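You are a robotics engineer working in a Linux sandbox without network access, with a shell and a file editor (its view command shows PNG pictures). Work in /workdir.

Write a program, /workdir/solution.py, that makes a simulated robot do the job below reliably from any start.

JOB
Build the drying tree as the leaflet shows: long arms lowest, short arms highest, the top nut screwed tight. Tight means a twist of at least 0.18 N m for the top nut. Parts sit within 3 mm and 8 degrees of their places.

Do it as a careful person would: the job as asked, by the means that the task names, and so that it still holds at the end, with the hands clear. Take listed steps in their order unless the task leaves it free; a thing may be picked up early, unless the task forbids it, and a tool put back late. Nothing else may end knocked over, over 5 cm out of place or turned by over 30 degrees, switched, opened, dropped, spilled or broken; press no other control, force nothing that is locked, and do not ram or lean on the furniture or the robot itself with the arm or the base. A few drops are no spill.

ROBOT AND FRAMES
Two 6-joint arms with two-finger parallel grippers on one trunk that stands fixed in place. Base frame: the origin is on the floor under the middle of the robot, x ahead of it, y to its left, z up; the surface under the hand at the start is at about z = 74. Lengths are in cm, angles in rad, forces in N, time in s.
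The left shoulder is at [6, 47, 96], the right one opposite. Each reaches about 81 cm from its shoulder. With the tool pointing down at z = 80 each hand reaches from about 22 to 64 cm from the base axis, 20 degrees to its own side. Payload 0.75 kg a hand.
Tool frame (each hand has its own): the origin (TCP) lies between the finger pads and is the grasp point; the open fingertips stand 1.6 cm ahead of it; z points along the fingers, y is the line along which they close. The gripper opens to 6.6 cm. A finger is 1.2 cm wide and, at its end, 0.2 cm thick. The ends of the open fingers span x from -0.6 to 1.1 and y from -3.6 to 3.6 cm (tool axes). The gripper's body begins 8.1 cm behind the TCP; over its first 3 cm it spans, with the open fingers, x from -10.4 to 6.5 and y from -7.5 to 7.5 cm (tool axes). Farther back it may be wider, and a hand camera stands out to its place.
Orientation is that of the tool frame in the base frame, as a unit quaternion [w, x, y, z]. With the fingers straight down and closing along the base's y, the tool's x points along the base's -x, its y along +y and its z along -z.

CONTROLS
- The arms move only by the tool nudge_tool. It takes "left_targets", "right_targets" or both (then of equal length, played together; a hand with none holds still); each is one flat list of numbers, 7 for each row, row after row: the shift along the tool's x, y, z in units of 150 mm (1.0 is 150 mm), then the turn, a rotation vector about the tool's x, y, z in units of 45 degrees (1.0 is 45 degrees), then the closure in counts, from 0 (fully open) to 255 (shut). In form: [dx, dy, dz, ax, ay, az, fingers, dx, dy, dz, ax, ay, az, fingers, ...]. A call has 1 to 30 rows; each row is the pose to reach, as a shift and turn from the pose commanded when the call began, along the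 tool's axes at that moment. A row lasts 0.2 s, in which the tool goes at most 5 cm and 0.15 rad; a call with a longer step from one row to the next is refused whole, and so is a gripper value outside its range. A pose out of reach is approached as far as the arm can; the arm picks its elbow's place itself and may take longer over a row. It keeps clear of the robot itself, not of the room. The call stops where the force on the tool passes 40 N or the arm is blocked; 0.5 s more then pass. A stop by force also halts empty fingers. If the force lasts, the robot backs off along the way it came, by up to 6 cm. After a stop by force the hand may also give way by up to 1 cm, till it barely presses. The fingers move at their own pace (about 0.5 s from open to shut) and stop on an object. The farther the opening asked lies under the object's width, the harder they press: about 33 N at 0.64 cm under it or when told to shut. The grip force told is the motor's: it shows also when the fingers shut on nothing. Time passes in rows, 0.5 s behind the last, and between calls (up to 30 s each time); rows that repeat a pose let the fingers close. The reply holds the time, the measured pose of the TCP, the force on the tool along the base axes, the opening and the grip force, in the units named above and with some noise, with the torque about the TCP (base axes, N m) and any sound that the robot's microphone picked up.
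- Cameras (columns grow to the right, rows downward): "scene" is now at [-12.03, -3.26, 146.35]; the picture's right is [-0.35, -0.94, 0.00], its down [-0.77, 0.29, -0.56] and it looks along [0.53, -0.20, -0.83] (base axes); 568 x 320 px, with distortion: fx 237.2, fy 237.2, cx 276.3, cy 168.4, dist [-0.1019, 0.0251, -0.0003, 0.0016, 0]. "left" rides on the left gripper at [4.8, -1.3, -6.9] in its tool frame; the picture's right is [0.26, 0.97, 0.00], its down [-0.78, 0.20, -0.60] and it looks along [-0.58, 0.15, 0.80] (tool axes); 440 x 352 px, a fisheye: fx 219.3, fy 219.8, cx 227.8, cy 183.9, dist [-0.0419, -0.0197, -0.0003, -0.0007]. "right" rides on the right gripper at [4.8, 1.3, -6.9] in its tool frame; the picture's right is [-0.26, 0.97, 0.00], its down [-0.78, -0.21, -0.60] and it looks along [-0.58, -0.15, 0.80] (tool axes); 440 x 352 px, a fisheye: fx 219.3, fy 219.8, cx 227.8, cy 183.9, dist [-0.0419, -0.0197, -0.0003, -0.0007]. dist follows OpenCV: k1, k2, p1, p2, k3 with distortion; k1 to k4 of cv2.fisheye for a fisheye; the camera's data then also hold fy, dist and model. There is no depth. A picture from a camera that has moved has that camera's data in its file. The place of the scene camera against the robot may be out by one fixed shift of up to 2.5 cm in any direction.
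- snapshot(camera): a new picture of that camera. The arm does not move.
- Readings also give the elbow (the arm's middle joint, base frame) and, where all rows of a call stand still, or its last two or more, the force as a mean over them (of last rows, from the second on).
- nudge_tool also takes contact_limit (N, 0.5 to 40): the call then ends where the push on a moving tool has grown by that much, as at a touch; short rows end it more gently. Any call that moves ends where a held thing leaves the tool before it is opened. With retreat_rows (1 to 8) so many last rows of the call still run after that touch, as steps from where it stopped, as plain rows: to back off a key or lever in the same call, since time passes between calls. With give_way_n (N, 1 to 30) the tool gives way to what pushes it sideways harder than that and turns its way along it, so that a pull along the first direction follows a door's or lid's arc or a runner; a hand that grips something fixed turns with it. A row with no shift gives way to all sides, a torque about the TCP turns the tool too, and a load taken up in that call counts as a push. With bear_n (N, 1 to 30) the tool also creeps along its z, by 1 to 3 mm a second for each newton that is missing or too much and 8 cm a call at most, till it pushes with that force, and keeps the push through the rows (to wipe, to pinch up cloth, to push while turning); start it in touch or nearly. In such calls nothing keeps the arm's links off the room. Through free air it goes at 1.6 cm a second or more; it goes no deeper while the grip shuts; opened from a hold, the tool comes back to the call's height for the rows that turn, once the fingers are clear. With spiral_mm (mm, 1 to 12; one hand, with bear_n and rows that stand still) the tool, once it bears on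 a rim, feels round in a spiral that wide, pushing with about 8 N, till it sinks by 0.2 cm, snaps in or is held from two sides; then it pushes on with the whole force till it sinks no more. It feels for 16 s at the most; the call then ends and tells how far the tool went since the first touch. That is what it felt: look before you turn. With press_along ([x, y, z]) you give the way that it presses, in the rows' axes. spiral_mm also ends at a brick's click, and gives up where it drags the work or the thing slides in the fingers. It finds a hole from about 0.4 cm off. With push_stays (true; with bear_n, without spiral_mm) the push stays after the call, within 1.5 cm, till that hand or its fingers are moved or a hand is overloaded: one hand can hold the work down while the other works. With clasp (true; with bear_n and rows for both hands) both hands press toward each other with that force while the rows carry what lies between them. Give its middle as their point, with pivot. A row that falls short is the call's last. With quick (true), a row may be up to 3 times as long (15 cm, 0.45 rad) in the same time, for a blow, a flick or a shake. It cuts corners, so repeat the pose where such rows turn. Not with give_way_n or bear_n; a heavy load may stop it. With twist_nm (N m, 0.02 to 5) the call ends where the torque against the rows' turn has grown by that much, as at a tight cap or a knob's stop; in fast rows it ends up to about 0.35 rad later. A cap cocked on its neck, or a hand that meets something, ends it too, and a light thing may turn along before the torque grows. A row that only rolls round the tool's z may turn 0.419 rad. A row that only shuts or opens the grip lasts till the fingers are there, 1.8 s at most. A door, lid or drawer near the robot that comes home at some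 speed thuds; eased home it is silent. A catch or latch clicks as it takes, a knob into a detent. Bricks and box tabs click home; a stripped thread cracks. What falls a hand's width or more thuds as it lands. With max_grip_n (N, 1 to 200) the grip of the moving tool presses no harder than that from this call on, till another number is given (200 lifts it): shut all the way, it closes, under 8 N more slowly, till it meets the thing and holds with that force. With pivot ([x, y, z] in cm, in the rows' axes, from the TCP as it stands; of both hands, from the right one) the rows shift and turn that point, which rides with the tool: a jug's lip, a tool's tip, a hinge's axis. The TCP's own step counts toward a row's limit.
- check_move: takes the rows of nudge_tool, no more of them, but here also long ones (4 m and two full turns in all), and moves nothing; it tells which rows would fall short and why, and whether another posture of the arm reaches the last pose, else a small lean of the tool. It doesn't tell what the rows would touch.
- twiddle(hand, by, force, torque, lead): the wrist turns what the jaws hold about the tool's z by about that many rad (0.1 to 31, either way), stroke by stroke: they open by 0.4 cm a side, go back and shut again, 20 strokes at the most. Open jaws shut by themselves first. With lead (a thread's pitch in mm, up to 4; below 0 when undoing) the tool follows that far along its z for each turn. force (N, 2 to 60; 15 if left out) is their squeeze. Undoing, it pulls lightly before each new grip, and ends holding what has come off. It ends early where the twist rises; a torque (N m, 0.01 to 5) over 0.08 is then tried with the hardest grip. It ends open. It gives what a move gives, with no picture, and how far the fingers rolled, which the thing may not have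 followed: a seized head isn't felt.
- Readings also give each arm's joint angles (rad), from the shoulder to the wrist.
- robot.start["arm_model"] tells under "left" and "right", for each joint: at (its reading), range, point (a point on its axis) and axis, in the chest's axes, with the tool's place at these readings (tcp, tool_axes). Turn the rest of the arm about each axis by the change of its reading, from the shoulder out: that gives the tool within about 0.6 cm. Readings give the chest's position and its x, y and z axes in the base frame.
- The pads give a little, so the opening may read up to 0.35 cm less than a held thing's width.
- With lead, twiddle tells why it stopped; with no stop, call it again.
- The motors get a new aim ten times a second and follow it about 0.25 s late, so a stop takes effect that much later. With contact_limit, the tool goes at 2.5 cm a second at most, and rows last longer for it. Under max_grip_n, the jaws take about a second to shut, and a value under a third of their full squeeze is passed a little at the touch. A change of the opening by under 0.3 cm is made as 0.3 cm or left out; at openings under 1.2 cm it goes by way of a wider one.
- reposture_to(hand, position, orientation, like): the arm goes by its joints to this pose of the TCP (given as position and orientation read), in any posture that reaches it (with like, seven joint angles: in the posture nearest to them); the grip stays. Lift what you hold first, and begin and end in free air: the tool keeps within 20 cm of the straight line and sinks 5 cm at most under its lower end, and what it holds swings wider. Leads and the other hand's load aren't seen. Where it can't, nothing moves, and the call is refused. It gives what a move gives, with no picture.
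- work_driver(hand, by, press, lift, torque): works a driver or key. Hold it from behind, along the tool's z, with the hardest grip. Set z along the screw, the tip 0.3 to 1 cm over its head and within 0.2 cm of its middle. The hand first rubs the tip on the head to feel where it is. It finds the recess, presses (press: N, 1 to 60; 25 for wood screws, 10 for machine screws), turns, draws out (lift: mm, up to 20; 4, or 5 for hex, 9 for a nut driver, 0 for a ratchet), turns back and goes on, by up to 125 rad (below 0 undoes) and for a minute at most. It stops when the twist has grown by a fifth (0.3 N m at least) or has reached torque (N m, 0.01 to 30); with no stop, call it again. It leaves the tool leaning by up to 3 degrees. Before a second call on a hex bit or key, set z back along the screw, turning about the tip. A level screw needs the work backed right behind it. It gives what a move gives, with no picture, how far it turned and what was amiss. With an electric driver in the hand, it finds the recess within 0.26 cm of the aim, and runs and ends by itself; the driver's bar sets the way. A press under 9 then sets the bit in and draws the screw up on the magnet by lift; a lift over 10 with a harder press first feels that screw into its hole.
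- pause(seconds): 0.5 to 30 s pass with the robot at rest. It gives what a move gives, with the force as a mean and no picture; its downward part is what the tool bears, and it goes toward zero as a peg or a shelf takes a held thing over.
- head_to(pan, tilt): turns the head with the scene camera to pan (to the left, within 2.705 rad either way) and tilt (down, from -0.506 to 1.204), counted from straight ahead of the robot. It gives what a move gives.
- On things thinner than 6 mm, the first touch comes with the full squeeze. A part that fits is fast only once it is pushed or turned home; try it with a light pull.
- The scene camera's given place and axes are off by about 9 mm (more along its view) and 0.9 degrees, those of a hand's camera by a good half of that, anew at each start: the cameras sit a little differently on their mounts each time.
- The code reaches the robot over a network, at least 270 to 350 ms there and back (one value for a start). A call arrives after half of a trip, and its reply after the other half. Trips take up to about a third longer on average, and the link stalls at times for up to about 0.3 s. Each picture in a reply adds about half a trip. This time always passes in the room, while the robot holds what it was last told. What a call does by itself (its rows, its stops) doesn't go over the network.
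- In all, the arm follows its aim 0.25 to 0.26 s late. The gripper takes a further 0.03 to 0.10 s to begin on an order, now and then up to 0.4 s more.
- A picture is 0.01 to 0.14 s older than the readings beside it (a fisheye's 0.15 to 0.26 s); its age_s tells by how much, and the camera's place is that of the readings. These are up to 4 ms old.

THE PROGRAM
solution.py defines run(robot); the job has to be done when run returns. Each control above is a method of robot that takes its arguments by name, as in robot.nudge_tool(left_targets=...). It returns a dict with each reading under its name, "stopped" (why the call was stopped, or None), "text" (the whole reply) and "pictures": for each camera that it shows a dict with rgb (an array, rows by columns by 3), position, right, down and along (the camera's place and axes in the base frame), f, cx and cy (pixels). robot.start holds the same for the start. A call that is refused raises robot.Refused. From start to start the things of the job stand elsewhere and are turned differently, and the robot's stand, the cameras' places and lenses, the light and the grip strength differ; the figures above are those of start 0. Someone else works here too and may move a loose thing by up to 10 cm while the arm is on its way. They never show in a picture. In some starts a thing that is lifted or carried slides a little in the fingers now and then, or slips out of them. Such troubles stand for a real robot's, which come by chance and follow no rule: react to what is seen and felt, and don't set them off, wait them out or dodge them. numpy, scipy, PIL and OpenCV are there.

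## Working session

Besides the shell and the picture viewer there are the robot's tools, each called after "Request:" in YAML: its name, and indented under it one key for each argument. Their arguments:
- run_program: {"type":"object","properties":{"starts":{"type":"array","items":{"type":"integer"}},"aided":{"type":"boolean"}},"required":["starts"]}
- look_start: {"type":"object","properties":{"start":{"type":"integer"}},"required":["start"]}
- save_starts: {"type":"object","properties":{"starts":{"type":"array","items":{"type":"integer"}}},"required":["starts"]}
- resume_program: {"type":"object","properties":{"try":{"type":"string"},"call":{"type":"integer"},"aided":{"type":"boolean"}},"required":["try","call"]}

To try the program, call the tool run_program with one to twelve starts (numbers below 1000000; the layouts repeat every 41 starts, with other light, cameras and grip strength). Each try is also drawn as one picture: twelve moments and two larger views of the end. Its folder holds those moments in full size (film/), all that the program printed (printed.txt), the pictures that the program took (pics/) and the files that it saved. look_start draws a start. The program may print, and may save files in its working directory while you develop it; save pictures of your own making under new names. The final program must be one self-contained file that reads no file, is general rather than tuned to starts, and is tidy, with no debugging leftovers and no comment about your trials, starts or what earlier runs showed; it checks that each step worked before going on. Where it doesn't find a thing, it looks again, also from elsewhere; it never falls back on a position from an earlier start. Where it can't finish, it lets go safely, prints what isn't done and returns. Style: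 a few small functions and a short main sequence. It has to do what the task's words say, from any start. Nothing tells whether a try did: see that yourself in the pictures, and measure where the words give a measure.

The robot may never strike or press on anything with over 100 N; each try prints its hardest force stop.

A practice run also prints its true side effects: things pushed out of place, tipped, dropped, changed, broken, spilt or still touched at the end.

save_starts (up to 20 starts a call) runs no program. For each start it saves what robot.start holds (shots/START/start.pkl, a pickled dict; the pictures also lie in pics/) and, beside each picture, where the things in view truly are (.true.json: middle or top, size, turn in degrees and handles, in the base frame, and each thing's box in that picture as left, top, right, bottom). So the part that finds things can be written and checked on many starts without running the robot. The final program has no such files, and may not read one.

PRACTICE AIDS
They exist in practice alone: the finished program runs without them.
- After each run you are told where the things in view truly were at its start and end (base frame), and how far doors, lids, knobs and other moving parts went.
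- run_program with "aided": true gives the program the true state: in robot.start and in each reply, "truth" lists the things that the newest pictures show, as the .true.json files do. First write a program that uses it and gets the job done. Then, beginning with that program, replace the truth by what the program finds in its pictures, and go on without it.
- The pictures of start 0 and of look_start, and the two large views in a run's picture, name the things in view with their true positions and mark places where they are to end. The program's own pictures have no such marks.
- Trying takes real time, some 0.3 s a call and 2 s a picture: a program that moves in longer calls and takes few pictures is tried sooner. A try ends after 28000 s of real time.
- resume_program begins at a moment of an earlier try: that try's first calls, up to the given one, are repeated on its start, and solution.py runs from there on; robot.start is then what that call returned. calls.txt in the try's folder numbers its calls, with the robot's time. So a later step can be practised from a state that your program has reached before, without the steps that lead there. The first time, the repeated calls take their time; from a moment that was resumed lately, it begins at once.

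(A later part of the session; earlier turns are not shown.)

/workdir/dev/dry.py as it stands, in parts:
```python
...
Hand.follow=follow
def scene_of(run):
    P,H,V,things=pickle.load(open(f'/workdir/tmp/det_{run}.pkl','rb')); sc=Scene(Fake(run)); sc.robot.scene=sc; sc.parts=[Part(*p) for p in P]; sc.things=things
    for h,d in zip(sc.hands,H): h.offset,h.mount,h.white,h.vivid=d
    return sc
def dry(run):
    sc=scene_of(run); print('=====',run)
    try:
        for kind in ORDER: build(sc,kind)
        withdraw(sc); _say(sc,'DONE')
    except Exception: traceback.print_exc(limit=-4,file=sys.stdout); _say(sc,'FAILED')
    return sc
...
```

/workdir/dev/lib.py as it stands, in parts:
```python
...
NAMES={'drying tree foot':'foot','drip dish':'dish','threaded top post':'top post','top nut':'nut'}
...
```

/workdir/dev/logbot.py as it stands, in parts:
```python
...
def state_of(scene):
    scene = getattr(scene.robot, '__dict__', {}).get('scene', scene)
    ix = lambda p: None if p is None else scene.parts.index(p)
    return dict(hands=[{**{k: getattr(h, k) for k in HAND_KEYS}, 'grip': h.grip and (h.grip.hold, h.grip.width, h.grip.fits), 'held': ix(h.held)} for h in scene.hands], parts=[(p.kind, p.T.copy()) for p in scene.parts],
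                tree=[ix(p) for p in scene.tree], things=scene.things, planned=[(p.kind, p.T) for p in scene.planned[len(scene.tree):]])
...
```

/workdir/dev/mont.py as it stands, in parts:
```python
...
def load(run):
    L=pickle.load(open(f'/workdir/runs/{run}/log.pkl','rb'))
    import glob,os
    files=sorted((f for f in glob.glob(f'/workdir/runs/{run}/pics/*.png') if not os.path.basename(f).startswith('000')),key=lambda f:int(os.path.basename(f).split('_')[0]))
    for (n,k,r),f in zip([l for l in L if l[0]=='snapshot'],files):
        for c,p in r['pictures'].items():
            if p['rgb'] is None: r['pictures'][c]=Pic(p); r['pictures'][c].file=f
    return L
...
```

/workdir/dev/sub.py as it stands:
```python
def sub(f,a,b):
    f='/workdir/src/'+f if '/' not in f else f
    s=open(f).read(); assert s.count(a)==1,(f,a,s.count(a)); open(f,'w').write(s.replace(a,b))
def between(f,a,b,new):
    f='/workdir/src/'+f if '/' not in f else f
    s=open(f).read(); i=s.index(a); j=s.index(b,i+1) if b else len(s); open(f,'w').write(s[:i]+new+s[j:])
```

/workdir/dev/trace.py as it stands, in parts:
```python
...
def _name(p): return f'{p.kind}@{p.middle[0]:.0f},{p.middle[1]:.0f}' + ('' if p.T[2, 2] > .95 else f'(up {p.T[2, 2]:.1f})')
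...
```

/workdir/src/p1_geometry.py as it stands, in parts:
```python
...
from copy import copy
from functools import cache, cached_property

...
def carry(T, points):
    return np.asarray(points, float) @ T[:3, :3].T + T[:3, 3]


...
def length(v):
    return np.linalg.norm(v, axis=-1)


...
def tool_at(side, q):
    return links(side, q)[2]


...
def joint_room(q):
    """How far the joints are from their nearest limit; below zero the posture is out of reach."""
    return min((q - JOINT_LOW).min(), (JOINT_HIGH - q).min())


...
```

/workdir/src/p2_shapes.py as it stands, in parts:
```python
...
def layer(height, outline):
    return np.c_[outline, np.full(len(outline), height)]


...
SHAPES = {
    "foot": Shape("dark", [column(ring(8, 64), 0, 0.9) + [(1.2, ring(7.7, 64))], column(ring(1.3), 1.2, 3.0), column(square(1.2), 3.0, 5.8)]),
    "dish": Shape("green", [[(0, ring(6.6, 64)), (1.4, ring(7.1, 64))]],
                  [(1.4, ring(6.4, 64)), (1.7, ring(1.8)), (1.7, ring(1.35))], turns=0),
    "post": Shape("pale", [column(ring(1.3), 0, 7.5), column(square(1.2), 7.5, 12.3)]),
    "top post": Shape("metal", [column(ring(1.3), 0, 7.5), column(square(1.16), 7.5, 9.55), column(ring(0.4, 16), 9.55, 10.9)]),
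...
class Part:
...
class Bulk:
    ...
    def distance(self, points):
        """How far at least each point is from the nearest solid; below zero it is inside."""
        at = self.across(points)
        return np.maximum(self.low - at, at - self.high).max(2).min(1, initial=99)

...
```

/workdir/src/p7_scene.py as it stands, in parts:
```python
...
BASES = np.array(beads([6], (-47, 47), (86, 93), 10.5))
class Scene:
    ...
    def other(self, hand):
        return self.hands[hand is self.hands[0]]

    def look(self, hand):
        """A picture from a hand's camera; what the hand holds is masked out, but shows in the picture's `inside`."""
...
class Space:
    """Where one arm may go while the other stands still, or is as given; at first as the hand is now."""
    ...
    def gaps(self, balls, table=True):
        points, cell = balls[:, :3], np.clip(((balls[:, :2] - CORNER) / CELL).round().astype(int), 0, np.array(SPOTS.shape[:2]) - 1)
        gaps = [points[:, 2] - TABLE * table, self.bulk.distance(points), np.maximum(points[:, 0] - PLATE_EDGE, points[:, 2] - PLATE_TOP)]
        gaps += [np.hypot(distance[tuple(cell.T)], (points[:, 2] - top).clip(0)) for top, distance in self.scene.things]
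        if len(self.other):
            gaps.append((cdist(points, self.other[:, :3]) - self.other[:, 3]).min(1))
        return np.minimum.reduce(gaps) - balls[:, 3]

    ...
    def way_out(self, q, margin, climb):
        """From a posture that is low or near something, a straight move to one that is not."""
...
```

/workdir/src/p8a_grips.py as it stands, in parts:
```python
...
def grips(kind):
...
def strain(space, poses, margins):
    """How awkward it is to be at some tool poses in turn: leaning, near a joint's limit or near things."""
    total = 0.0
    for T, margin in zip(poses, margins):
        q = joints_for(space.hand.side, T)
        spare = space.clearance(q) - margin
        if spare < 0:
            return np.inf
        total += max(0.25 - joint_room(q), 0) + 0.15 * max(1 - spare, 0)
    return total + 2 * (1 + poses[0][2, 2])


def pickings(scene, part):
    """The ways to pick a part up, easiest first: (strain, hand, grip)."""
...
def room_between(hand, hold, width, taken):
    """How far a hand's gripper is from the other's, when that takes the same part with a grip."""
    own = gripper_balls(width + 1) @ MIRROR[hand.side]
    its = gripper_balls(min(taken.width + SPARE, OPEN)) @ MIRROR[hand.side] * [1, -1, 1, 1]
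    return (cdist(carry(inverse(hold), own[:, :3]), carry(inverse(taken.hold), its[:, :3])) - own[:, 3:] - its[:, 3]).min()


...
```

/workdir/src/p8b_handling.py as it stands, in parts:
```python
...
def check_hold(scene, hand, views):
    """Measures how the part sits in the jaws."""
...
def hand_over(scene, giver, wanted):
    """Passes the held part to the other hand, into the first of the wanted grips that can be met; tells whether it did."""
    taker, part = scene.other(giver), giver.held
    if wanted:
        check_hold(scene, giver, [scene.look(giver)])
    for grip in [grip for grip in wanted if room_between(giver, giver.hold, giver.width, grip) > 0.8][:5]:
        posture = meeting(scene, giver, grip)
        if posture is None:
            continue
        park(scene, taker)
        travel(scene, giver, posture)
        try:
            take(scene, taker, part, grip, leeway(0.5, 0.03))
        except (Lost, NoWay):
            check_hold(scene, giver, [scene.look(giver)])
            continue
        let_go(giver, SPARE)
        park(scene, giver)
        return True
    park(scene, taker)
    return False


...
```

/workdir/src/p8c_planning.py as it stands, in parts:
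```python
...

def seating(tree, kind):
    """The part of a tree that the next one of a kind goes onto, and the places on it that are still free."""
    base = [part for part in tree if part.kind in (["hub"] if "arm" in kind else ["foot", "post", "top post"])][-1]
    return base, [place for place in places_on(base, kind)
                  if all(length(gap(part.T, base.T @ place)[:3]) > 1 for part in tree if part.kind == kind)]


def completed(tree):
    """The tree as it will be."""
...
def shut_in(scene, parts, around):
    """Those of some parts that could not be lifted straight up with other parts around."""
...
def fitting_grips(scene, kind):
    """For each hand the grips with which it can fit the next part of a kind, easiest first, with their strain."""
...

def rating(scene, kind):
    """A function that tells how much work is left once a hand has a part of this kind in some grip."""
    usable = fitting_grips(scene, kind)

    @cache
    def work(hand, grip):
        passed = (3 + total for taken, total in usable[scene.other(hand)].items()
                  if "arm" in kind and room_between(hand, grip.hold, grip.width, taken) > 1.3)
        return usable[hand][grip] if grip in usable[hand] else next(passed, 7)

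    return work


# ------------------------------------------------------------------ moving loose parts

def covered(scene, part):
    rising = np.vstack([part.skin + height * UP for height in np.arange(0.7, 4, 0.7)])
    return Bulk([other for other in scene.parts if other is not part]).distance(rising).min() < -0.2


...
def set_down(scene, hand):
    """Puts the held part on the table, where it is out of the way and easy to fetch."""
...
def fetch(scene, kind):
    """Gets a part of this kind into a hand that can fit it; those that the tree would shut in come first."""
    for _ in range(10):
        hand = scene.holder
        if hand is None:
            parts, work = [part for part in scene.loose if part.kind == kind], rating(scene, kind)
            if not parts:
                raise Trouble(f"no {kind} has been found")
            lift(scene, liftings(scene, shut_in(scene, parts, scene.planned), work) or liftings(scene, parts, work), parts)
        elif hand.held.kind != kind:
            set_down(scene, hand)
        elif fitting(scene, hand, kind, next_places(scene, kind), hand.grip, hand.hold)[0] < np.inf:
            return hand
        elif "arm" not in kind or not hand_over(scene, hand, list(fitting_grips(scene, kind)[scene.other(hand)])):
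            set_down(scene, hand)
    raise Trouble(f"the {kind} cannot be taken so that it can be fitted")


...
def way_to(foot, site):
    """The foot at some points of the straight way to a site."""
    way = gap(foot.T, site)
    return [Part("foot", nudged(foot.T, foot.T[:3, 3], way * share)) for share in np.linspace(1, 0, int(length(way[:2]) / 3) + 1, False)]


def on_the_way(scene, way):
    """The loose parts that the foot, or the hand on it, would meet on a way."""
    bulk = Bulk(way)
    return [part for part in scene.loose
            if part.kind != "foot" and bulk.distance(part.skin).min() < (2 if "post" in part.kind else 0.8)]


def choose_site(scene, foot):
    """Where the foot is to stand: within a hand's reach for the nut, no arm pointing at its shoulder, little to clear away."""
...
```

```bash
cd /workdir/dev; sed -i "1s#.*#exec(open('/workdir/dev/lib.py').read())#" dry.py
export OMP_NUM_THREADS=1 OPENBLAS_NUM_THREADS=1; timeout 550 python3 dry.py 031_start0 > ../tmp/d0 2>&1 & timeout 550 python3 dry.py 031_start6 > ../tmp/d6 2>&1; wait; cat ../tmp/d0; tail -30 ../tmp/d6
```

```text
===== 031_start0
[0|0s|0c] 1 foot
[0|0s|4c]   site [31.12 -7.87  1.39] from [46.34 -4.7   1.57]
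[1|5s|5c]   take foot@46,-5 right tilt 11 w2.6 fit at [ 0.  -0.   2.2]
[19|39s|5c]   dragged to [38.68 -6.29  1.48] goal [38.73 -6.29  1.48]
[19|39s|5c]   take foot@39,-6 right tilt 0 w2.6 fit at [ 0.  -0.   2.2]
[37|70s|5c]   dragged to [31.07 -7.91  1.39] goal [31.12 -7.87  1.39]
[37|70s|5c] 2 dish
[39|78s|8c]   take dish@57,23 left tilt 11 w3.6 fit at [-0.   0.   1.3]
[58|114s|8c]   lined up left tilt 12 room 0.26
[64|156s|8c] 3 post
[67|166s|9c]   take post@56,-30 right tilt 0 w1.2 fit at [0.  0.  8.9]
[87|204s|10c]   lined up right tilt 0 room 0.73
[92|228s|10c] 4 hub
[92|228s|10c]   take hub@39,-56 right tilt 0 w5.9 fit at [0.  0.  1.2]
[113|274s|15c]   lined up right tilt 0 room 0.75
[118|300s|15c] 5 long arm
[118|300s|16c]   take long arm@32,-19(up 0.0) right tilt 0 w1.2 - at [3.  0.2 0.6]
[129|318s|16c]   handover False (6 grips)
[140|342s|19c]   put long arm@38,-59(up 0.0)
[140|342s|20c]   take long arm@39,-30 right tilt 1 w1.2 fit at [0.5 0.  0.8]
[162|383s|20c]   lined up right tilt 0 room 0.77
[167|408s|20c] 6 long arm
[169|414s|21c]   take long arm@37,17 left tilt 12 w1.2 fit at [0.5 0.  0.8]
[190|460s|21c]   lined up left tilt 12 room 0.02
[195|484s|21c] 7 long arm
[195|484s|22c]   take long arm@36,21 left tilt 23 w1.2 - at [14.8  0.   0.9]
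[211|519s|22c]   take long arm@44,-1 right tilt 5 w1.2 fit at [0.5 0.  0.8]
[224|547s|22c]   handover True (6 grips)
[232|560s|23c]   lined up right tilt 11 room 0.76
[237|584s|23c] 8 long arm
[237|584s|23c]   take long arm@38,-59(up 0.0) right tilt 0 w1.2 - at [11.5  0.2  0.6]
[248|607s|23c]   handover False (0 grips)
[257|626s|26c]   put long arm@36,-61(up 0.0)
[257|626s|26c]   take long arm@36,-61(up 0.0) right tilt 0 w1.2 - at [3.  0.2 0.6]
[267|647s|26c]   handover False (0 grips)
[275|660s|29c]   put long arm@39,-62(up 0.0)
[275|660s|29c]   take long arm@39,-62(up 0.0) right tilt 0 w1.2 - at [5.5 0.3 0.6]
[284|674s|29c]   handover False (0 grips)
[292|687s|32c]   put long arm@37,-59(up 0.0)
[292|687s|32c]   take long arm@37,-59(up 0.0) right tilt 0 w1.2 - at [5.5 0.3 0.6]
[302|708s|33c]   handover False (0 grips)
[310|721s|36c]   put long arm@38,-61(up 0.0)
[310|721s|36c]   take long arm@38,-61(up 0.0) right tilt 0 w1.2 - at [11.5  0.2  0.6]
[320|742s|36c]   handover False (0 grips)
[329|762s|39c]   put long arm@36,-58(up 0.0)
[329|762s|39c] TROUBLE Trouble: the long arm cannot be taken so that it can be fitted  <build add_part fetch>
[329|762s|39c]   take long arm@36,-58(up 0.0) right tilt 0 w1.2 - at [14.8  0.3  0.6]
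[339|783s|39c]   handover False (0 grips)
[350|808s|42c]   put long arm@41,-62(up 0.0)
[350|808s|42c]   take long arm@41,-62(up 0.0) right tilt 0 w1.2 - at [14.8  0.3  0.6]
[360|829s|42c]   handover False (0 grips)
[368|842s|45c]   put long arm@43,-62(up 0.0)
[368|842s|45c]   take long arm@43,-62(up 0.0) right tilt 11 w1.2 - at [3.  0.2 0.6]
[377|857s|45c]   handover False (0 grips)
[387|878s|48c]   put long arm@52,-4(up 0.0)
[389|886s|48c]   take long arm@52,-4(up 0.0) left tilt 34 w1.2 - at [14.8  0.2  0.6]
[403|917s|49c]   take long arm@38,13(up 0.8) right tilt 23 w1.2 fit at [0.5 0.  0.8]
[417|947s|49c]   handover True (5 grips)
[427|968s|49c]   lined up right tilt 11 room 0.31
[432|992s|49c] 9 post
[432|992s|50c]   take post@60,-22 right tilt 11 w1.2 fit at [0.  0.  8.9]
[452|1033s|51c]   lined up right tilt 11 room 0.46
[457|1058s|51c] 10 hub
[457|1058s|51c]   take hub@63,-52 right tilt 11 w5.9 fit at [ 0.  -0.   1.2]
[478|1101s|52c]   lined up right tilt 12 room 0.63
[483|1126s|52c] 11 medium arm
[485|1133s|52c]   take medium arm@33,7(up 0.0) left tilt 0 w1.2 - at [8.5 0.2 0.6]
[498|1162s|53c]   take medium arm@36,13(up 0.9) right tilt 27 w1.2 fit at [0.5 0.  0.8]
[512|1194s|53c]   handover True (8 grips)
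[522|1213s|54c]   lined up right tilt 1 room 0.51
[527|1238s|54c] 12 medium arm
[527|1238s|54c]   take medium arm@38,-33 right tilt 1 w1.2 fit at [0.5 0.  0.8]
[549|1287s|56c]   lined up right tilt 0 room 0.58
[554|1311s|56c] 13 medium arm
[554|1311s|56c]   take medium arm@38,-37 right tilt 1 w1.2 fit at [0.5 0.  0.8]
[575|1354s|57c]   lined up right tilt 0 room 0.53
[580|1379s|57c] 14 medium arm
[582|1385s|58c]   take medium arm@46,30(up -0.0) left tilt 1 w1.2 - at [11.8  0.2  0.6]
[597|1420s|59c]   take medium arm@35,-18 right tilt 7 w1.2 fit at [0.5 0.  0.8]
[611|1451s|60c]   handover True (4 grips)
[621|1473s|60c]   lined up right tilt 14 room 0.28
[626|1497s|60c] 15 top post
[626|1497s|60c]   take top post@65,-26 right tilt 23 w1.2 fit at [-0.  -0.   8.7]
[648|1542s|61c]   lined up right tilt 23 room 0.79
[653|1566s|61c] 16 hub
[653|1566s|62c]   take hub@68,-38 right tilt 23 w5.9 fit at [-0.   0.   1.2]
[677|1622s|64c]   lined up right tilt 24 room 0.45
[683|1663s|64c] 17 short arm
[683|1663s|64c]   take short arm@38,-44 right tilt 11 w1.2 fit at [0.5 0.  0.8]
[703|1702s|65c]   lined up right tilt 12 room 0.35
[708|1726s|65c] 18 short arm
[711|1737s|65c]   take short arm@32,31 left tilt 23 w1.2 fit at [0.5 0.  0.8]
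[732|1780s|67c]   lined up left tilt 24 room 0.02
[737|1804s|67c] 19 short arm
[737|1804s|67c]   take short arm@32,35 left tilt 34 w1.2 - at [8.8 0.  0.8]
[752|1839s|68c]   take short arm@44,8(up 0.9) right tilt 30 w1.2 fit at [0.5 0.  0.9]
[768|1872s|68c]   handover True (6 grips)
[778|1891s|69c]   lined up right tilt 23 room 0.68
[783|1915s|69c] 20 short arm
[783|1915s|69c]   take short arm@52,-47(up -0.0) right tilt 0 w1.2 - at [8.8 0.3 0.6]
[795|1941s|70c]   handover False (0 grips)
[803|1955s|74c]   put short arm@51,-48(up 0.0)
[803|1955s|74c]   take short arm@51,-48(up 0.0) right tilt 0 w1.2 - at [3.  0.2 0.6]
[813|1977s|74c]   handover False (0 grips)
[822|1995s|77c]   put short arm@52,-49(up 0.0)
[822|1995s|78c]   take short arm@52,-49(up 0.0) right tilt 0 w1.2 - at [3.  0.2 0.6]
[832|2017s|78c]   handover False (0 grips)
[842|2039s|82c]   put short arm@51,-48(up 0.0)
[842|2039s|82c]   take short arm@51,-48(up 0.0) right tilt 0 w1.2 - at [5.5 0.3 0.6]
[851|2053s|82c]   handover False (0 grips)
[859|2069s|85c]   put short arm@54,-45(up 0.0)
[859|2069s|86c]   take short arm@54,-45(up 0.0) right tilt 0 w1.2 - at [5.5 0.3 0.6]
[869|2090s|86c]   handover False (0 grips)
[877|2103s|90c]   put short arm@55,-46(up 0.0)
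[877|2103s|90c] TROUBLE Trouble: the short arm cannot be taken so that it can be fitted  <build add_part fetch>
[877|2103s|90c]   take short arm@55,-46(up 0.0) right tilt 0 w1.2 - at [5.5 0.3 0.6]
[887|2124s|90c]   handover False (0 grips)
[895|2138s|94c]   put short arm@55,-46(up 0.0)
[895|2138s|94c]   take short arm@55,-46(up 0.0) right tilt 0 w1.2 - at [5.5 0.3 0.6]
[905|2159s|94c]   handover False (0 grips)
[913|2172s|98c]   put short arm@56,-46(up 0.0)
[913|2172s|98c]   take short arm@56,-46(up 0.0) right tilt 0 w1.2 - at [8.8 0.3 0.6]
[922|2186s|98c]   handover False (0 grips)
[930|2199s|102c]   put short arm@57,-48(up 0.0)
[930|2199s|102c]   take short arm@57,-48(up 0.0) right tilt 11 w1.2 - at [3.  0.2 0.6]
[940|2220s|102c]   handover False (0 grips)
[948|2235s|106c]   put short arm@58,-48(up 0.0)
[948|2235s|106c]   take short arm@58,-48(up 0.0) right tilt 11 w1.2 - at [3.  0.2 0.6]
[958|2256s|106c]   handover False (0 grips)
[966|2270s|109c]   put short arm@60,-47(up 0.0)
[966|2270s|109c] TROUBLE Trouble: the short arm cannot be taken so that it can be fitted  <build add_part fetch>
[966|2270s|109c]   take short arm@60,-47(up 0.0) right tilt 11 w1.2 - at [5.5 0.2 0.6]
[975|2284s|110c]   handover False (0 grips)
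[983|2298s|113c]   put short arm@59,-47(up 0.0)
[983|2298s|113c]   take short arm@59,-47(up 0.0) right tilt 11 w1.2 - at [5.5 0.2 0.6]
[993|2319s|113c]   handover False (0 grips)
[1003|2343s|117c]   put short arm@59,-46(up 0.0)
[1003|2343s|117c]   take short arm@59,-46(up 0.0) right tilt 11 w1.2 - at [5.5 0.2 0.6]
[1012|2357s|117c]   handover False (0 grips)
[1020|2370s|121c]   put short arm@59,-47(up 0.0)
[1020|2370s|121c]   take short arm@59,-47(up 0.0) right tilt 11 w1.2 - at [3.  0.2 0.6]
[1030|2392s|121c]   handover False (0 grips)
[1039|2410s|125c]   put short arm@58,-46(up 0.0)
[1039|2410s|125c]   take short arm@58,-46(up 0.0) right tilt 11 w1.2 - at [5.5 0.2 0.6]
[1048|2424s|126c]   handover False (0 grips)
[1058|2446s|130c]   put short arm@58,-47(up 0.0)
[1058|2446s|130c] TROUBLE Trouble: the short arm cannot be taken so that it can be fitted  <build add_part fetch>
[1058|2446s|130c]   take short arm@58,-47(up 0.0) right tilt 11 w1.2 - at [5.5 0.2 0.6]
[1067|2460s|130c]   handover False (0 grips)
[1075|2474s|134c]   put short arm@58,-46(up 0.0)
[1075|2474s|134c]   take short arm@58,-46(up 0.0) right tilt 11 w1.2 - at [8.8 0.2 0.6]
[1085|2496s|134c]   handover False (0 grips)
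[1095|2520s|138c]   put short arm@59,-46(up 0.0)
[1095|2520s|138c]   take short arm@59,-46(up 0.0) right tilt 11 w1.2 - at [3.  0.3 0.6]
[1104|2535s|138c]   handover False (0 grips)
[1114|2558s|142c]   put short arm@58,-47(up 0.0)
[1114|2558s|143c]   take short arm@58,-47(up 0.0) right tilt 11 w1.2 - at [5.5 0.3 0.6]
[1123|2572s|143c]   handover False (0 grips)
[1133|2594s|147c]   put short arm@58,-47(up 0.0)
[1133|2594s|147c]   take short arm@58,-47(up 0.0) right tilt 11 w1.2 - at [8.8 0.2 0.6]
[1143|2616s|147c]   handover False (0 grips)
[1153|2640s|151c]   put short arm@58,-49(up 0.0)
[1153|2640s|151c] TROUBLE Trouble: the short arm cannot be taken so that it can be fitted  <build add_part fetch>
[1153|2640s|151c]   take short arm@58,-49(up 0.0) right tilt 11 w1.2 - at [8.8 0.2 0.6]
[1162|2655s|151c]   handover False (0 grips)
[1171|2675s|155c]   put short arm@58,-47(up 0.0)
[1171|2675s|155c]   take short arm@58,-47(up 0.0) right tilt 11 w1.2 - at [5.5 0.2 0.6]
[1180|2689s|155c]   handover False (0 grips)
[1188|2705s|158c]   put short arm@60,-46(up 0.0)
[1188|2705s|159c]   take short arm@60,-46(up 0.0) right tilt 11 w1.2 - at [5.5 0.3 0.6]
[1198|2726s|159c]   handover False (0 grips)
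[1206|2739s|162c]   put short arm@59,-48(up 0.0)
[1206|2739s|163c]   take short arm@59,-48(up 0.0) right tilt 11 w1.2 - at [8.8 0.3 0.6]
[1215|2753s|163c]   handover False (0 grips)
[1223|2766s|166c]   put short arm@58,-47(up 0.0)
[1223|2766s|167c]   take short arm@58,-47(up 0.0) right tilt 23 w1.2 - at [8.8 0.2 0.6]
[1234|2790s|167c]   handover False (0 grips)
[1244|2812s|171c]   put short arm@59,-46(up 0.0)
[1244|2812s|171c] TROUBLE Trouble: the short arm cannot be taken so that it can be fitted  <build add_part fetch>
[1244|2812s|171c]   take short arm@59,-46(up 0.0) right tilt 23 w1.2 - at [5.5 0.3 0.6]
[1253|2826s|171c]   handover False (0 grips)
[1263|2851s|175c]   put short arm@60,-46(up 0.0)
[1263|2851s|175c]   take short arm@60,-46(up 0.0) right tilt 23 w1.2 - at [3.  0.2 0.6]
[1272|2865s|175c]   handover False (0 grips)
[1280|2877s|179c]   put short arm@58,-45(up 0.0)
[1280|2877s|179c]   take short arm@58,-45(up 0.0) right tilt 23 w1.2 - at [5.5 0.2 0.6]
[1289|2891s|179c]   handover False (0 grips)
[1299|2915s|184c]   put short arm@59,-44(up 0.0)
[1299|2915s|184c]   take short arm@59,-44(up 0.0) right tilt 23 w1.2 - at [5.5 0.3 0.6]
[1310|2940s|184c]   handover False (0 grips)
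[1319|2959s|188c]   put short arm@59,-44(up 0.0)
[1319|2959s|188c]   take short arm@59,-44(up 0.0) right tilt 23 w1.2 - at [5.5 0.3 0.6]
[1328|2973s|188c]   handover False (0 grips)
[1337|2992s|193c]   put short arm@61,-44(up 0.0)
[1337|2992s|193c] TROUBLE Trouble: the short arm cannot be taken so that it can be fitted  <build add_part fetch>
[1337|2992s|193c]   take short arm@61,-44(up 0.0) right tilt 23 w1.2 - at [8.8 0.3 0.6]
[1346|3006s|193c]   handover False (0 grips)
[1356|3028s|197c]   put short arm@62,-45(up 0.0)
[1356|3028s|197c]   take short arm@62,-45(up 0.0) right tilt 23 w1.2 - at [3.  0.3 0.6]
[1365|3042s|197c]   handover False (0 grips)
[1375|3065s|201c]   put short arm@57,-46(up 0.0)
[1375|3065s|201c]   take short arm@57,-46(up 0.0) right tilt 23 w1.2 - at [8.8 0.2 0.6]
[1386|3088s|202c]   handover False (0 grips)
[1396|3111s|205c]   put short arm@59,-45(up 0.0)
[1396|3111s|206c]   take short arm@59,-45(up 0.0) right tilt 23 w1.2 - at [3.  0.2 0.6]
[1407|3133s|206c]   handover False (0 grips)
[1417|3156s|210c]   put short arm@58,-47(up 0.0)
[1417|3156s|210c]   take short arm@58,-47(up 0.0) right tilt 23 w1.2 - at [8.8 0.2 0.6]
[1426|3170s|210c]   handover False (0 grips)
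[1434|3183s|214c]   put short arm@60,-47(up 0.0)
[1434|3183s|214c] TROUBLE Trouble: the short arm cannot be taken so that it can be fitted  <build add_part fetch>
[1434|3183s|214c]   take short arm@60,-47(up 0.0) right tilt 23 w1.2 - at [5.5 0.2 0.6]
[1443|3197s|214c]   handover False (0 grips)
[1451|3210s|217c]   put short arm@60,-46(up 0.0)
[1451|3210s|217c]   take short arm@60,-46(up 0.0) right tilt 23 w1.2 - at [5.5 0.2 0.6]
[1460|3224s|218c]   handover False (0 grips)
[1470|3247s|221c]   put short arm@61,-45(up 0.0)
[1470|3247s|222c]   take short arm@61,-45(up 0.0) right tilt 23 w1.2 - at [3.  0.3 0.6]
[1481|3270s|222c]   handover False (0 grips)
[1491|3291s|225c]   put short arm@62,-44(up 0.0)
[1491|3291s|225c]   take short arm@62,-44(up 0.0) right tilt 23 w1.2 - at [5.5 0.3 0.6]
[1500|3305s|226c]   handover False (0 grips)
[1509|3323s|230c]   put short arm@62,-43(up 0.0)
[1509|3323s|230c]   take short arm@62,-43(up 0.0) right tilt 23 w1.2 - at [5.5 0.3 0.6]
[1518|3337s|230c]   handover False (0 grips)
[1527|3356s|234c]   put short arm@60,-45(up 0.0)
Traceback (most recent call last):
  File "/workdir/src/p9_main.py", line 67, in build
    raise trouble
  File "/workdir/src/p9_main.py", line 64, in build
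    return place_foot(scene) if kind == "foot" else add_part(scene, kind)
                                                    ~~~~~~~~^^^^^^^^^^^^^
  File "/workdir/src/p9_main.py", line 31, in add_part
    hand = fetch(scene, kind)
  File "/workdir/src/p8c_planning.py", line 179, in fetch
    raise Trouble(f"the {kind} cannot be taken so that it can be fitted")
Trouble: the short arm cannot be taken so that it can be fitted
[1527|3356s|234c] FAILED
[1184|2605s|155c]   handover False (0 grips)
[1192|2617s|158c]   put short arm@40,-61(up 0.0)
[1192|2617s|158c] TROUBLE Trouble: the short arm cannot be taken so that it can be fitted  <build add_part fetch>
[1192|2617s|158c]   take short arm@40,-61(up 0.0) right tilt 34 w1.2 - at [3.  0.2 0.6]
[1201|2631s|158c]   handover False (0 grips)
[1209|2645s|162c]   put short arm@38,-60(up 0.0)
[1209|2645s|162c]   take short arm@38,-60(up 0.0) right tilt 23 w1.2 - at [3.  0.3 0.6]
[1220|2668s|162c]   handover False (0 grips)
[1230|2692s|166c]   put short arm@38,-54(up 0.0)
[1230|2692s|166c]   take short arm@38,-54(up 0.0) right tilt 23 w1.2 - at [8.8 0.2 0.6]
[1239|2706s|166c]   handover False (0 grips)
[1249|2730s|170c]   put short arm@37,-58(up 0.0)
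[1249|2730s|170c]   take short arm@37,-58(up 0.0) right tilt 23 w1.2 - at [8.8 0.3 0.6]
[1260|2755s|170c]   handover False (0 grips)
[1268|2769s|174c]   put short arm@37,-55(up 0.0)
[1268|2769s|174c]   take short arm@37,-55(up 0.0) right tilt 23 w1.2 - at [5.5 0.3 0.6]
[1277|2783s|174c]   handover False (0 grips)
[1285|2795s|177c]   put short arm@38,-54(up 0.0)
Traceback (most recent call last):
  File "/workdir/src/p9_main.py", line 67, in build
    raise trouble
  File "/workdir/src/p9_main.py", line 64, in build
    return place_foot(scene) if kind == "foot" else add_part(scene, kind)
                                                    ~~~~~~~~^^^^^^^^^^^^^
  File "/workdir/src/p9_main.py", line 31, in add_part
    hand = fetch(scene, kind)
  File "/workdir/src/p8c_planning.py", line 179, in fetch
    raise Trouble(f"the {kind} cannot be taken so that it can be fitted")
Trouble: the short arm cannot be taken so that it can be fitted
[1285|2795s|177c] FAILED
```

```bash
cd /workdir/dev; python3 - <<'E'
from sub import *
between('p8c_planning.py','def rating(','# ------------------------------------------------------------------ moving loose','''def rating(scene, kind):
    """A function that tells how much work is left once a hand has a part of this kind in some grip."""
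    usable = fitting_grips(scene, kind)

    @cache
    def ranking(hand, passes):
        return sorted((grip for grip in grips(kind) if work(hand, grip, passes) < HOPELESS), key=lambda grip: work(hand, grip, passes))

    @cache
    def work(hand, grip, passes=2 * ("arm" in kind)):
        if grip in usable[hand] or not passes:
            return usable[hand].get(grip, HOPELESS)
        return next((HANDOVER + work(scene.other(hand), taken, passes - 1) for taken in ranking(scene.other(hand), passes - 1)
                     if room_between(hand, grip.hold, grip.width, taken) > 1.3), HOPELESS)

    return work


''')
sub('p8c_planning.py','''def seating(tree''','''HANDOVER, HOPELESS = 2.0, 9.0  # the strain of passing a part on, and of having to put it down again


def seating(tree''')
sub('p8c_planning.py','''        elif "arm" not in kind or not hand_over(scene, hand, list(fitting_grips(scene, kind)[scene.other(hand)])):
            set_down(scene, hand)
''','''        else:
            work = partial(rating(scene, kind), scene.other(hand))
            wanted = sorted((grip for grip in grips(kind) if "arm" in kind and work(grip) < HOPELESS), key=work)
            if not hand_over(scene, hand, wanted):
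                set_down(scene, hand)
''')
sub('p1_geometry.py','import cache, cached_property','import cache, cached_property, partial')
sub('p8b_handling.py','''    if wanted:
        check_hold(scene, giver, [scene.look(giver)])
    for grip in [grip for grip in wanted if room_between(giver, giver.hold, giver.width, grip) > 0.8][:5]:
''','''    check_hold(scene, giver, [scene.look(giver)])
    for grip in [grip for grip in wanted if room_between(giver, giver.hold, giver.width, grip) > 0.8][:12]:
''')
sub('p8a_grips.py','''        if spare < 0:
            return np.inf
        total += max(0.25 - joint_room(q), 0) + ''','''        if spare < 0 or joint_room(q) < 0.04:
            return np.inf
        total += 2 * max(0.25 - joint_room(q), 0) + ''')
E
cat > dsum.sh <<'E'
#!/bin/bash
for f in "$@"; do echo "$(basename $f): $(tail -1 $f) takes $(grep -c '  take' $f) hand $(grep -c 'handover True' $f)/$(grep -c 'handover' $f) put $(grep -c '  put' $f) trouble $(grep -c TROUBLE $f) clear $(grep -c '!!' $f) left $(grep -c 'lined up left' $f) $(grep -o 'site.*' $f | head -1)"; grep TROUBLE $f | head -2; done
E
chmod +x dsum.sh; export OMP_NUM_THREADS=1 OPENBLAS_NUM_THREADS=1; echo 0 1 2 3 4 5 6 17 | tr ' ' '\n' | xargs -P2 -I{} sh -c 'timeout 140 python3 dry.py 031_start{} > ../tmp/d{} 2>&1'; ./dsum.sh ../tmp/d{0,1,2,3,4,5,6,17}
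```

```text
d0: [746|1912s|84c] DONE takes 31 hand 8/9 put 1 trouble 0 clear 0 left 3 site [31.12 -7.87  1.39] from [46.34 -4.7   1.57]
d1: [397|846s|138c]   take post@54,-23 right tilt 0 w2.6 - at [0.  0.  5.5] takes 20 hand 0/0 put 19 trouble 1 clear 0 left 0 site [31.12 -7.87  1.39] from [41.15 -0.46  1.38]
[253|537s|83c] TROUBLE Trouble: no room can be made for the tree  <build place_foot clear_away>
d2: [879|2170s|136c] DONE takes 38 hand 11/13 put 5 trouble 1 clear 1 left 3 site [31.25 -9.75 -0.2 ] from [ 42.84 -10.07   0.03]
[761|1894s|117c] TROUBLE NoWay: no free way for the right hand  <build add_part fetch hand_over travel route>
d3: [831|2074s|115c] DONE takes 35 hand 7/7 put 5 trouble 1 clear 0 left 2 site [33.05 -9.18 -0.23] from [51.69  0.06  0.09]
[213|493s|56c] TROUBLE NoWay: no free way for the right hand  <build add_part line_up travel route>
d4: [727|1827s|132c]   take short arm@41,58(up 0.0) left tilt 0 w1.2 - at [8.8 0.3 0.6] takes 32 hand 5/7 put 5 trouble 2 clear 0 left 9 site [31.12  7.87  0.18] from [49.99 12.09  0.13]
[336|839s|47c] TROUBLE NoWay: no free way for the right hand  <build add_part line_up travel route>
[698|1772s|116c] TROUBLE NoWay: no free way for the left hand  <build add_part fetch hand_over travel route>
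d5: [685|1753s|126c] TROUBLE NoWay: no free way for the right hand  <build recover set_down park travel route> takes 30 hand 8/8 put 1 trouble 3 clear 0 left 3 site [31.12 -7.87  1.39] from [38.52 -7.26  1.26]
[308|769s|46c] TROUBLE NoWay: no free way for the right hand  <build add_part line_up travel route>
[685|1753s|113c] TROUBLE NoWay: no free way for the right hand  <build add_part fetch hand_over park travel route>
d6: [230|585s|137c] TROUBLE NoWay: no free way for the right hand  <build recover set_down park travel route> takes 10 hand 0/0 put 1 trouble 7 clear 0 left 2 site [31.12  7.87  0.96] from [33.24 -5.21  1.11]
[230|585s|51c] TROUBLE NoWay: no free way for the right hand  <build add_part fetch hand_over park travel route>
[230|585s|65c] TROUBLE NoWay: no free way for the right hand  <build recover set_down park travel route>
d17: [809|1981s|138c]   take short arm@59,39(up 0.0) left tilt 0 w1.2 - at [3.  0.2 0.6] takes 36 hand 7/11 put 8 trouble 1 clear 0 left 10 site [31.12  7.87  0.18] from [50.82  7.05 -0.03]
[757|1876s|111c] TROUBLE NoWay: no free way for the left hand  <build add_part fetch hand_over travel route>
```

```bash
cd /workdir; head -14 tmp/d1; echo; grep -B8 -m1 TROUBLE tmp/d6; echo; grep -B4 -m1 TROUBLE tmp/d3; grep -B4 -m1 TROUBLE tmp/d2;  grep -B5 TROUBLE tmp/d5 | head -14
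```

```text
===== 031_start1
[0|0s|0c] 1 foot
[0|0s|3c]   site [31.12 -7.87  1.39] from [41.15 -0.46  1.38]
[1|5s|3c]   take dish@58,20 left tilt 11 w3.6 fit at [ 0.  -0.   1.3]
[21|47s|10c]   put dish@55,53
[21|47s|10c]   take long arm@34,20 left tilt 4 w1.2 - at [14.8  0.   0.8]
[42|88s|14c]   put long arm@31,54
[42|88s|14c]   take medium arm@49,35(up -0.0) left tilt 0 w1.2 - at [11.8  0.2  0.6]
[64|134s|18c]   put medium arm@49,29(up 0.0)
[66|141s|18c]   take post@63,-20 right tilt 34 w1.2 fit at [0.  0.  8.9]
[86|187s|24c]   put post@61,-25
[86|187s|24c]   take post@51,-22 right tilt 0 w1.2 fit at [0.  0.  8.9]
[105|223s|31c]   put post@53,-16
[105|223s|32c]   take post@53,-16 right tilt 0 w1.2 fit at [0.  0.  8.9]

[152|396s|31c]   take long arm@31,26 left tilt 1 w1.2 fit at [0.5 0.  0.8]
[173|438s|32c]   lined up left tilt 0 room 0.78
[178|463s|32c] 6 long arm
[181|473s|32c]   take long arm@32,-20 right tilt 12 w1.2 fit at [0.5 0.  0.8]
[199|507s|33c]   lined up right tilt 12 room 0.40
[204|531s|33c] 7 long arm
[204|531s|33c]   take long arm@32,-24 right tilt 2 w1.2 - at [14.8  0.   0.8]
[219|564s|36c]   take long arm@32,19(up 0.1) left tilt 6 w1.2 - at [ 3.  -0.2  0.6]
[230|585s|51c] TROUBLE NoWay: no free way for the right hand  <build add_part fetch hand_over park travel route>

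[177|410s|31c]   take post@49,-24 right tilt 0 w1.2 fit at [0.  0.  8.9]
[196|444s|32c]   lined up right tilt 0 room 0.72
[201|468s|32c] 4 hub
[201|468s|33c]   take hub@65,-34 right tilt 11 w5.9 fit at [ 0.  -0.   1.2]
[213|493s|56c] TROUBLE NoWay: no free way for the right hand  <build add_part line_up travel route>
[741|1860s|84c]   handover True (240 grips)
[742|1861s|92c]   handover False (135 grips)
[751|1878s|97c]   put short arm@48,-27(up 0.0)
[751|1878s|98c]   take short arm@48,-27(up 0.0) right tilt 0 w1.2 - at [ 8.8 -0.2  0.6]
[761|1894s|117c] TROUBLE NoWay: no free way for the right hand  <build add_part fetch hand_over travel route>
[271|680s|24c] 9 post
[271|680s|24c]   take post@61,-19 right tilt 23 w1.2 fit at [0.  0.  8.9]
[292|723s|25c]   lined up right tilt 23 room 0.37
[297|748s|25c] 10 hub
[297|748s|26c]   take hub@50,-39 right tilt 0 w5.9 fit at [-0.   0.   1.2]
[308|769s|46c] TROUBLE NoWay: no free way for the right hand  <build add_part line_up travel route>
--
[644|1650s|82c]   handover True (240 grips)
[652|1664s|83c]   lined up right tilt 23 room 0.69
[657|1688s|83c] 20 short arm
[657|1688s|83c]   take short arm@56,-51(up 0.0) right tilt 0 w1.2 - at [8.8 0.3 0.6]
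[673|1727s|100c]   take short arm@30,19(up 0.5) left tilt 45 w1.2 - at [ 5.5 -0.2  0.6]
[685|1753s|113c] TROUBLE NoWay: no free way for the right hand  <build add_part fetch hand_over park travel route>
[685|1753s|126c] TROUBLE NoWay: no free way for the right hand  <build recover set_down park travel route>
```

```bash
cd /workdir/dev; python3 - <<'E'
from sub import *
sub('./dry.py','def scene_of(run):','''_route=Space.route
def why(sp,q):
    balls=sp.hand.balls(q,sp.width); load=layer(0.1,carry(tool_at(sp.hand.side,q),sp.load)); B=np.r_[balls[:-3],load]; g=sp.gaps(B); k=g.argmin()
    outer,own=np.r_[balls[:-14],load],np.r_[balls[-9:],BASES]; it=(cdist(outer[:,:3],own[:,:3])-own[:,3]-outer[:,3:]).min()
    return f'q {q} tool {tool_at(sp.hand.side,q)[:3,3]} gap {g[k]:.2f} ball {k}/{len(balls)} {B[k]} bulk {(sp.bulk.distance(B[:,:3])-B[:,3]).min():.2f} other {(cdist(B[:,:3],sp.other[:,:3])-sp.other[:,3]-B[:,3:]).min():.2f} self {it:.2f}'
def route(sp,goal,margin):
    try: return _route(sp,goal,margin)
    except NoWay:
        for q in (sp.hand.q,goal): print('      ',why(sp,q),'out',len(sp.way_out(q,margin,True)))
        pickle.dump((state_of(sp.scene),sp.hand.side,goal,margin),open(f'/workdir/tmp/fail_{RUN}.pkl','wb'))
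        if STOP: sys.exit()
        raise
Space.route=route
import os; STOP=os.environ.get('STOP')
def scene_of(run):''')
sub('./dry.py',"    sc=scene_of(run); print","    global RUN; RUN=run; sc=scene_of(run); print")
E
export OMP_NUM_THREADS=1 OPENBLAS_NUM_THREADS=1 STOP=1; echo 2 3 4 5 6 17 | tr ' ' '\n' | xargs -P2 -I{} sh -c 'timeout 170 python3 dry.py 031_start{} > ../tmp/d{} 2>&1'; for s in 2 3 4 5 6 17; do tail -3 ../tmp/d$s; done
cat > ../tmp/q7.py <<'E'
exec(open('/workdir/dev/dry.py').read().split("if __name__")[0])
sc=scene_of('031_start1'); foot=sc.parts[0]; site=choose_site(sc,foot); way=way_to(foot,site); tree=completed([Part('foot',site)])
print([_name(p) for p in on_the_way(sc,way)])
for p in shut_in(sc,[p for p in sc.loose if p.kind not in('foot','dish')],tree[:4]): print(_name(p),len(p.rooms),len(pickings(sc,p)),covered(sc,p))
for p in sc.loose: print(_name(p),len(pickings(sc,p)),sum(g.fits for _,_,g in pickings(sc,p)),end='; ')
E
python3 ../tmp/q7.py
```

```text
[751|1878s|94c]   take short arm@48,-27(up 0.0) right tilt 0 w1.2 - at [ 8.8 -0.2  0.6]
       q [ 0.39  0.67  1.48 -0.    0.99  1.16] tool [ 50.75 -28.68  79.31] gap 2.97 ball 67/80 [ 48.25 -26.23  90.81   2.5 ] bulk 2.97 other 75.84 self 6.82 out 1
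       q [ 1.56  0.95  0.8  -1.85  1.32  1.73] tool [ 25.47  15.97 107.61] gap 3.68 ball 72/80 [  6.56  -6.46 106.25   4.5 ] bulk 3.68 other 22.64 self 5.12 out 1
[201|468s|31c]   take hub@65,-34 right tilt 11 w5.9 fit at [ 0.  -0.   1.2]
       q [0.18 0.93 0.98 0.12 1.06 2.54] tool [ 64.18 -34.52  79.53] gap 3.38 ball 79/80 [ 62.82 -36.53  77.48   0.1 ] bulk 6.22 other 83.67 self 5.93 out 2
       q [ 0.99  0.28  1.65 -0.1   1.02 -2.66] tool [32.47 -9.56 92.85] gap 2.00 ball 139/80 [33.29 -6.29 90.8   0.1 ] bulk 2.00 other 49.84 self 6.11 out 1
[326|820s|24c]   take hub@27,-36 right tilt 23 w5.9 fit at [0.  0.  1.2]
       q [0.12 0.18 2.49 0.64 0.7  0.74] tool [ 27.55 -36.57  79.35] gap 2.56 ball 48/80 [ 23.56 -43.04  87.57   2.  ] bulk 3.53 other 78.51 self 5.41 out 2
       q [1.05 0.69 0.7  0.26 1.43 2.45] tool [ 31.23   7.1  102.21] gap 2.00 ball 91/80 [ 29.32   5.5  100.3    0.1 ] bulk 2.00 other 38.80 self 4.43 out 1
[297|748s|25c]   take hub@50,-39 right tilt 0 w5.9 fit at [-0.   0.   1.2]
       q [0.18 0.57 1.66 0.   0.92 0.65] tool [ 50.18 -38.91  79.62] gap 3.35 ball 119/80 [ 52.72 -39.52  77.45   0.1 ] bulk 5.55 other 83.46 self 7.50 out 2
       q [ 1.    0.39  1.15 -0.    1.6  -0.39] tool [ 31.13  -7.5  102.45] gap 2.00 ball 91/80 [ 33.56  -6.31 100.3    0.1 ] bulk 2.00 other 44.60 self 5.64 out 1
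[219|564s|34c]   take long arm@32,19(up 0.1) left tilt 6 w1.2 - at [ 3.  -0.2  0.6]
       q [ 1.47  0.83  1.27 -2.06  0.77  1.23] tool [25.01 19.3  95.16] gap 2.04 ball 0/80 [25.39 20.63 93.56  0.32] bulk 2.04 other 2.55 self 7.39 out 1
       q [-0.46 -0.2   2.    0.    1.35 -0.06] tool [ 32. -60. 100.] gap 14.83 ball 0/80 [ 32.45 -58.43  98.65   0.32] bulk 19.67 other 58.79 self 6.84 out 1
[745|1855s|83c]   take short arm@43,59(up 0.0) left tilt 0 w1.2 - at [3.  0.2 0.6]
       q [-0.34  0.37  2.05  0.    0.72 -0.55] tool [40.23 59.25 79.31] gap 3.40 ball 77/80 [36.43 60.46 77.5   0.1 ] bulk 11.67 other 89.87 self 8.01 out 2
       q [ 1.42  0.95  0.67 -1.12  1.03  0.54] tool [ 31.66 -17.59  98.85] gap 4.21 ball 69/80 [ 14.25  -5.98 107.12   4.5 ] bulk 4.21 other 22.41 self 7.31 out 1
[0|0s|3c]   site [31.12 -7.87  1.39] from [41.15 -0.46  1.38]
[]
hub@62,4 0 0 False
foot@41,-0 114 114; dish@58,20 43 43; hub@76,-33 0 0; hub@49,-34 34 34; hub@62,4 0 0; nut@62,-45 68 14; top post@61,-37 121 20; post@51,-22 138 26; post@63,-20 16 3; long arm@34,20 50 4; long arm@33,-27 44 4; short arm@31,-45 19 4; long arm@33,-30 38 4; medium arm@32,-37 27 4; medium arm@32,23 54 4; long arm@36,-19(up 0.0) 33 0; short arm@31,31 43 4; short arm@30,34 31 5; medium arm@49,35(up -0.0) 46 0; medium arm@36,-52(up -0.0) 20 0; short arm@31,-41 22 4; 
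```

```bash
cd /workdir/dev; cat > ../tmp/q8.py <<'E'
exec(open('/workdir/dev/lib.py').read())
import json
st=pickle.load(open('/workdir/shots/0/start.pkl','rb'))
print([(j['range']) for j in st['arm_model']['right']['joints']] if 'joints' in st['arm_model']['right'] else st['arm_model']['right'])
rows=[]
for s in range(41):
    T={}
    for f in glob.glob(f'/workdir/shots/{s}/**/*.true.json',recursive=True):
        d=json.load(open(f)); d=d if isinstance(d,list) else d.get('things',d)
        for t in d: T[(t['name'],tuple(t['centre']))]=t
    for t in T.values():
        k=NAMES.get(t['name'],t['name'])
        if k in SHAPES:
            c=np.array(t['centre'][:2]); rows.append((round(float(min(length(c-[6,47]),length(c-[6,-47]))),1),s,k,c.tolist()))
rows.sort(reverse=True)
for r in rows[:28]: print(r)
print([r for r in rows if r[2]=='foot'][:6])
E
python3 ../tmp/q8.py
```

```text
{'at': [0.77562, 0.38938, 0.0, 1.31127, 0.00087, 1.46573, 0.76864], 'range': [[-3.05433, 3.05433], [-1.81514, 1.22173], [0.0, 0.0], [0.03491, 3.10669], [-3.05433, 3.05433], [-1.8326, 2.19911], [-3.05433, 3.05433]], 'point': [[6.0, -47.0, -4.8], [6.0, -47.0, 0.0], [6.0, -47.0, 0.0], [18.06, -35.17, 25.49], [32.22, -21.29, 22.91], [39.31, -14.34, 21.61], [39.11, -14.52, 11.14]], 'axis': [[0.0, 0.0, 1.0], [-0.7001, 0.714, 0.0], [0.0, 0.0, 0.0], [-0.7001, 0.714, 0.0], [0.708, 0.6942, -0.1295], [-0.7, 0.7141, 0.0009], [-0.0183, -0.0167, -0.9997]], 'slides': [False, False, False, False, False, False, False], 'tcp': [38.95, -14.68, 1.64], 'tool_axes': [[-0.9998, -0.0059, 0.0177], [-0.0061, 0.9998, -0.0166], [-0.0176, -0.0167, -0.9997]]}
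(71.7, 12, 'top post', [70.9, -16.6])
(71.3, 40, 'hub', [63.0, -4.2])
(71.3, 12, 'post', [67.8, -11.4])
(70.9, 1, 'hub', [62.2, 3.8])
(70.8, 39, 'hub', [63.5, 5.7])
(70.6, 38, 'hub', [73.9, -27.7])
(70.6, 15, 'hub', [62.9, -5.2])
(70.5, 1, 'hub', [75.2, -33.7])
(70.3, 24, 'top post', [72.9, -25.3])
(69.8, 14, 'hub', [59.4, -2.1])
(69.7, 21, 'hub', [61.8, -5.2])
(69.6, 27, 'hub', [59.9, 3.0])
(69.5, 26, 'post', [63.4, -7.9])
(68.9, 23, 'dish', [58.1, 1.9])
(68.9, 13, 'hub', [72.8, -30.2])
(68.5, 17, 'top post', [66.2, -14.3])
(68.3, 39, 'post', [68.3, -18.9])
(68.3, 22, 'hub', [60.0, -5.2])
(68.1, 20, 'hub', [74.0, -43.5])
(68.0, 32, 'post', [63.3, -10.3])
(67.9, 27, 'post', [65.2, -13.7])
(67.7, 25, 'dish', [60.7, 7.1])
(67.6, 35, 'hub', [60.8, -7.5])
(67.6, 8, 'hub', [61.2, -7.9])
(67.4, 39, 'top post', [70.6, -27.8])
(67.4, 4, 'post', [62.7, -10.6])
(67.2, 17, 'hub', [70.2, -27.2])
(66.8, 25, 'hub', [65.6, -16.9])
[(65.0, 30, 'foot', [51.3, 0.4]), (64.6, 3, 'foot', [50.7, -0.3]), (63.8, 24, 'foot', [49.9, 0.7]), (63.7, 11, 'foot', [53.4, -4.5]), (62.9, 34, 'foot', [48.4, 0.5]), (62.0, 38, 'foot', [51.1, 4.5])]
```

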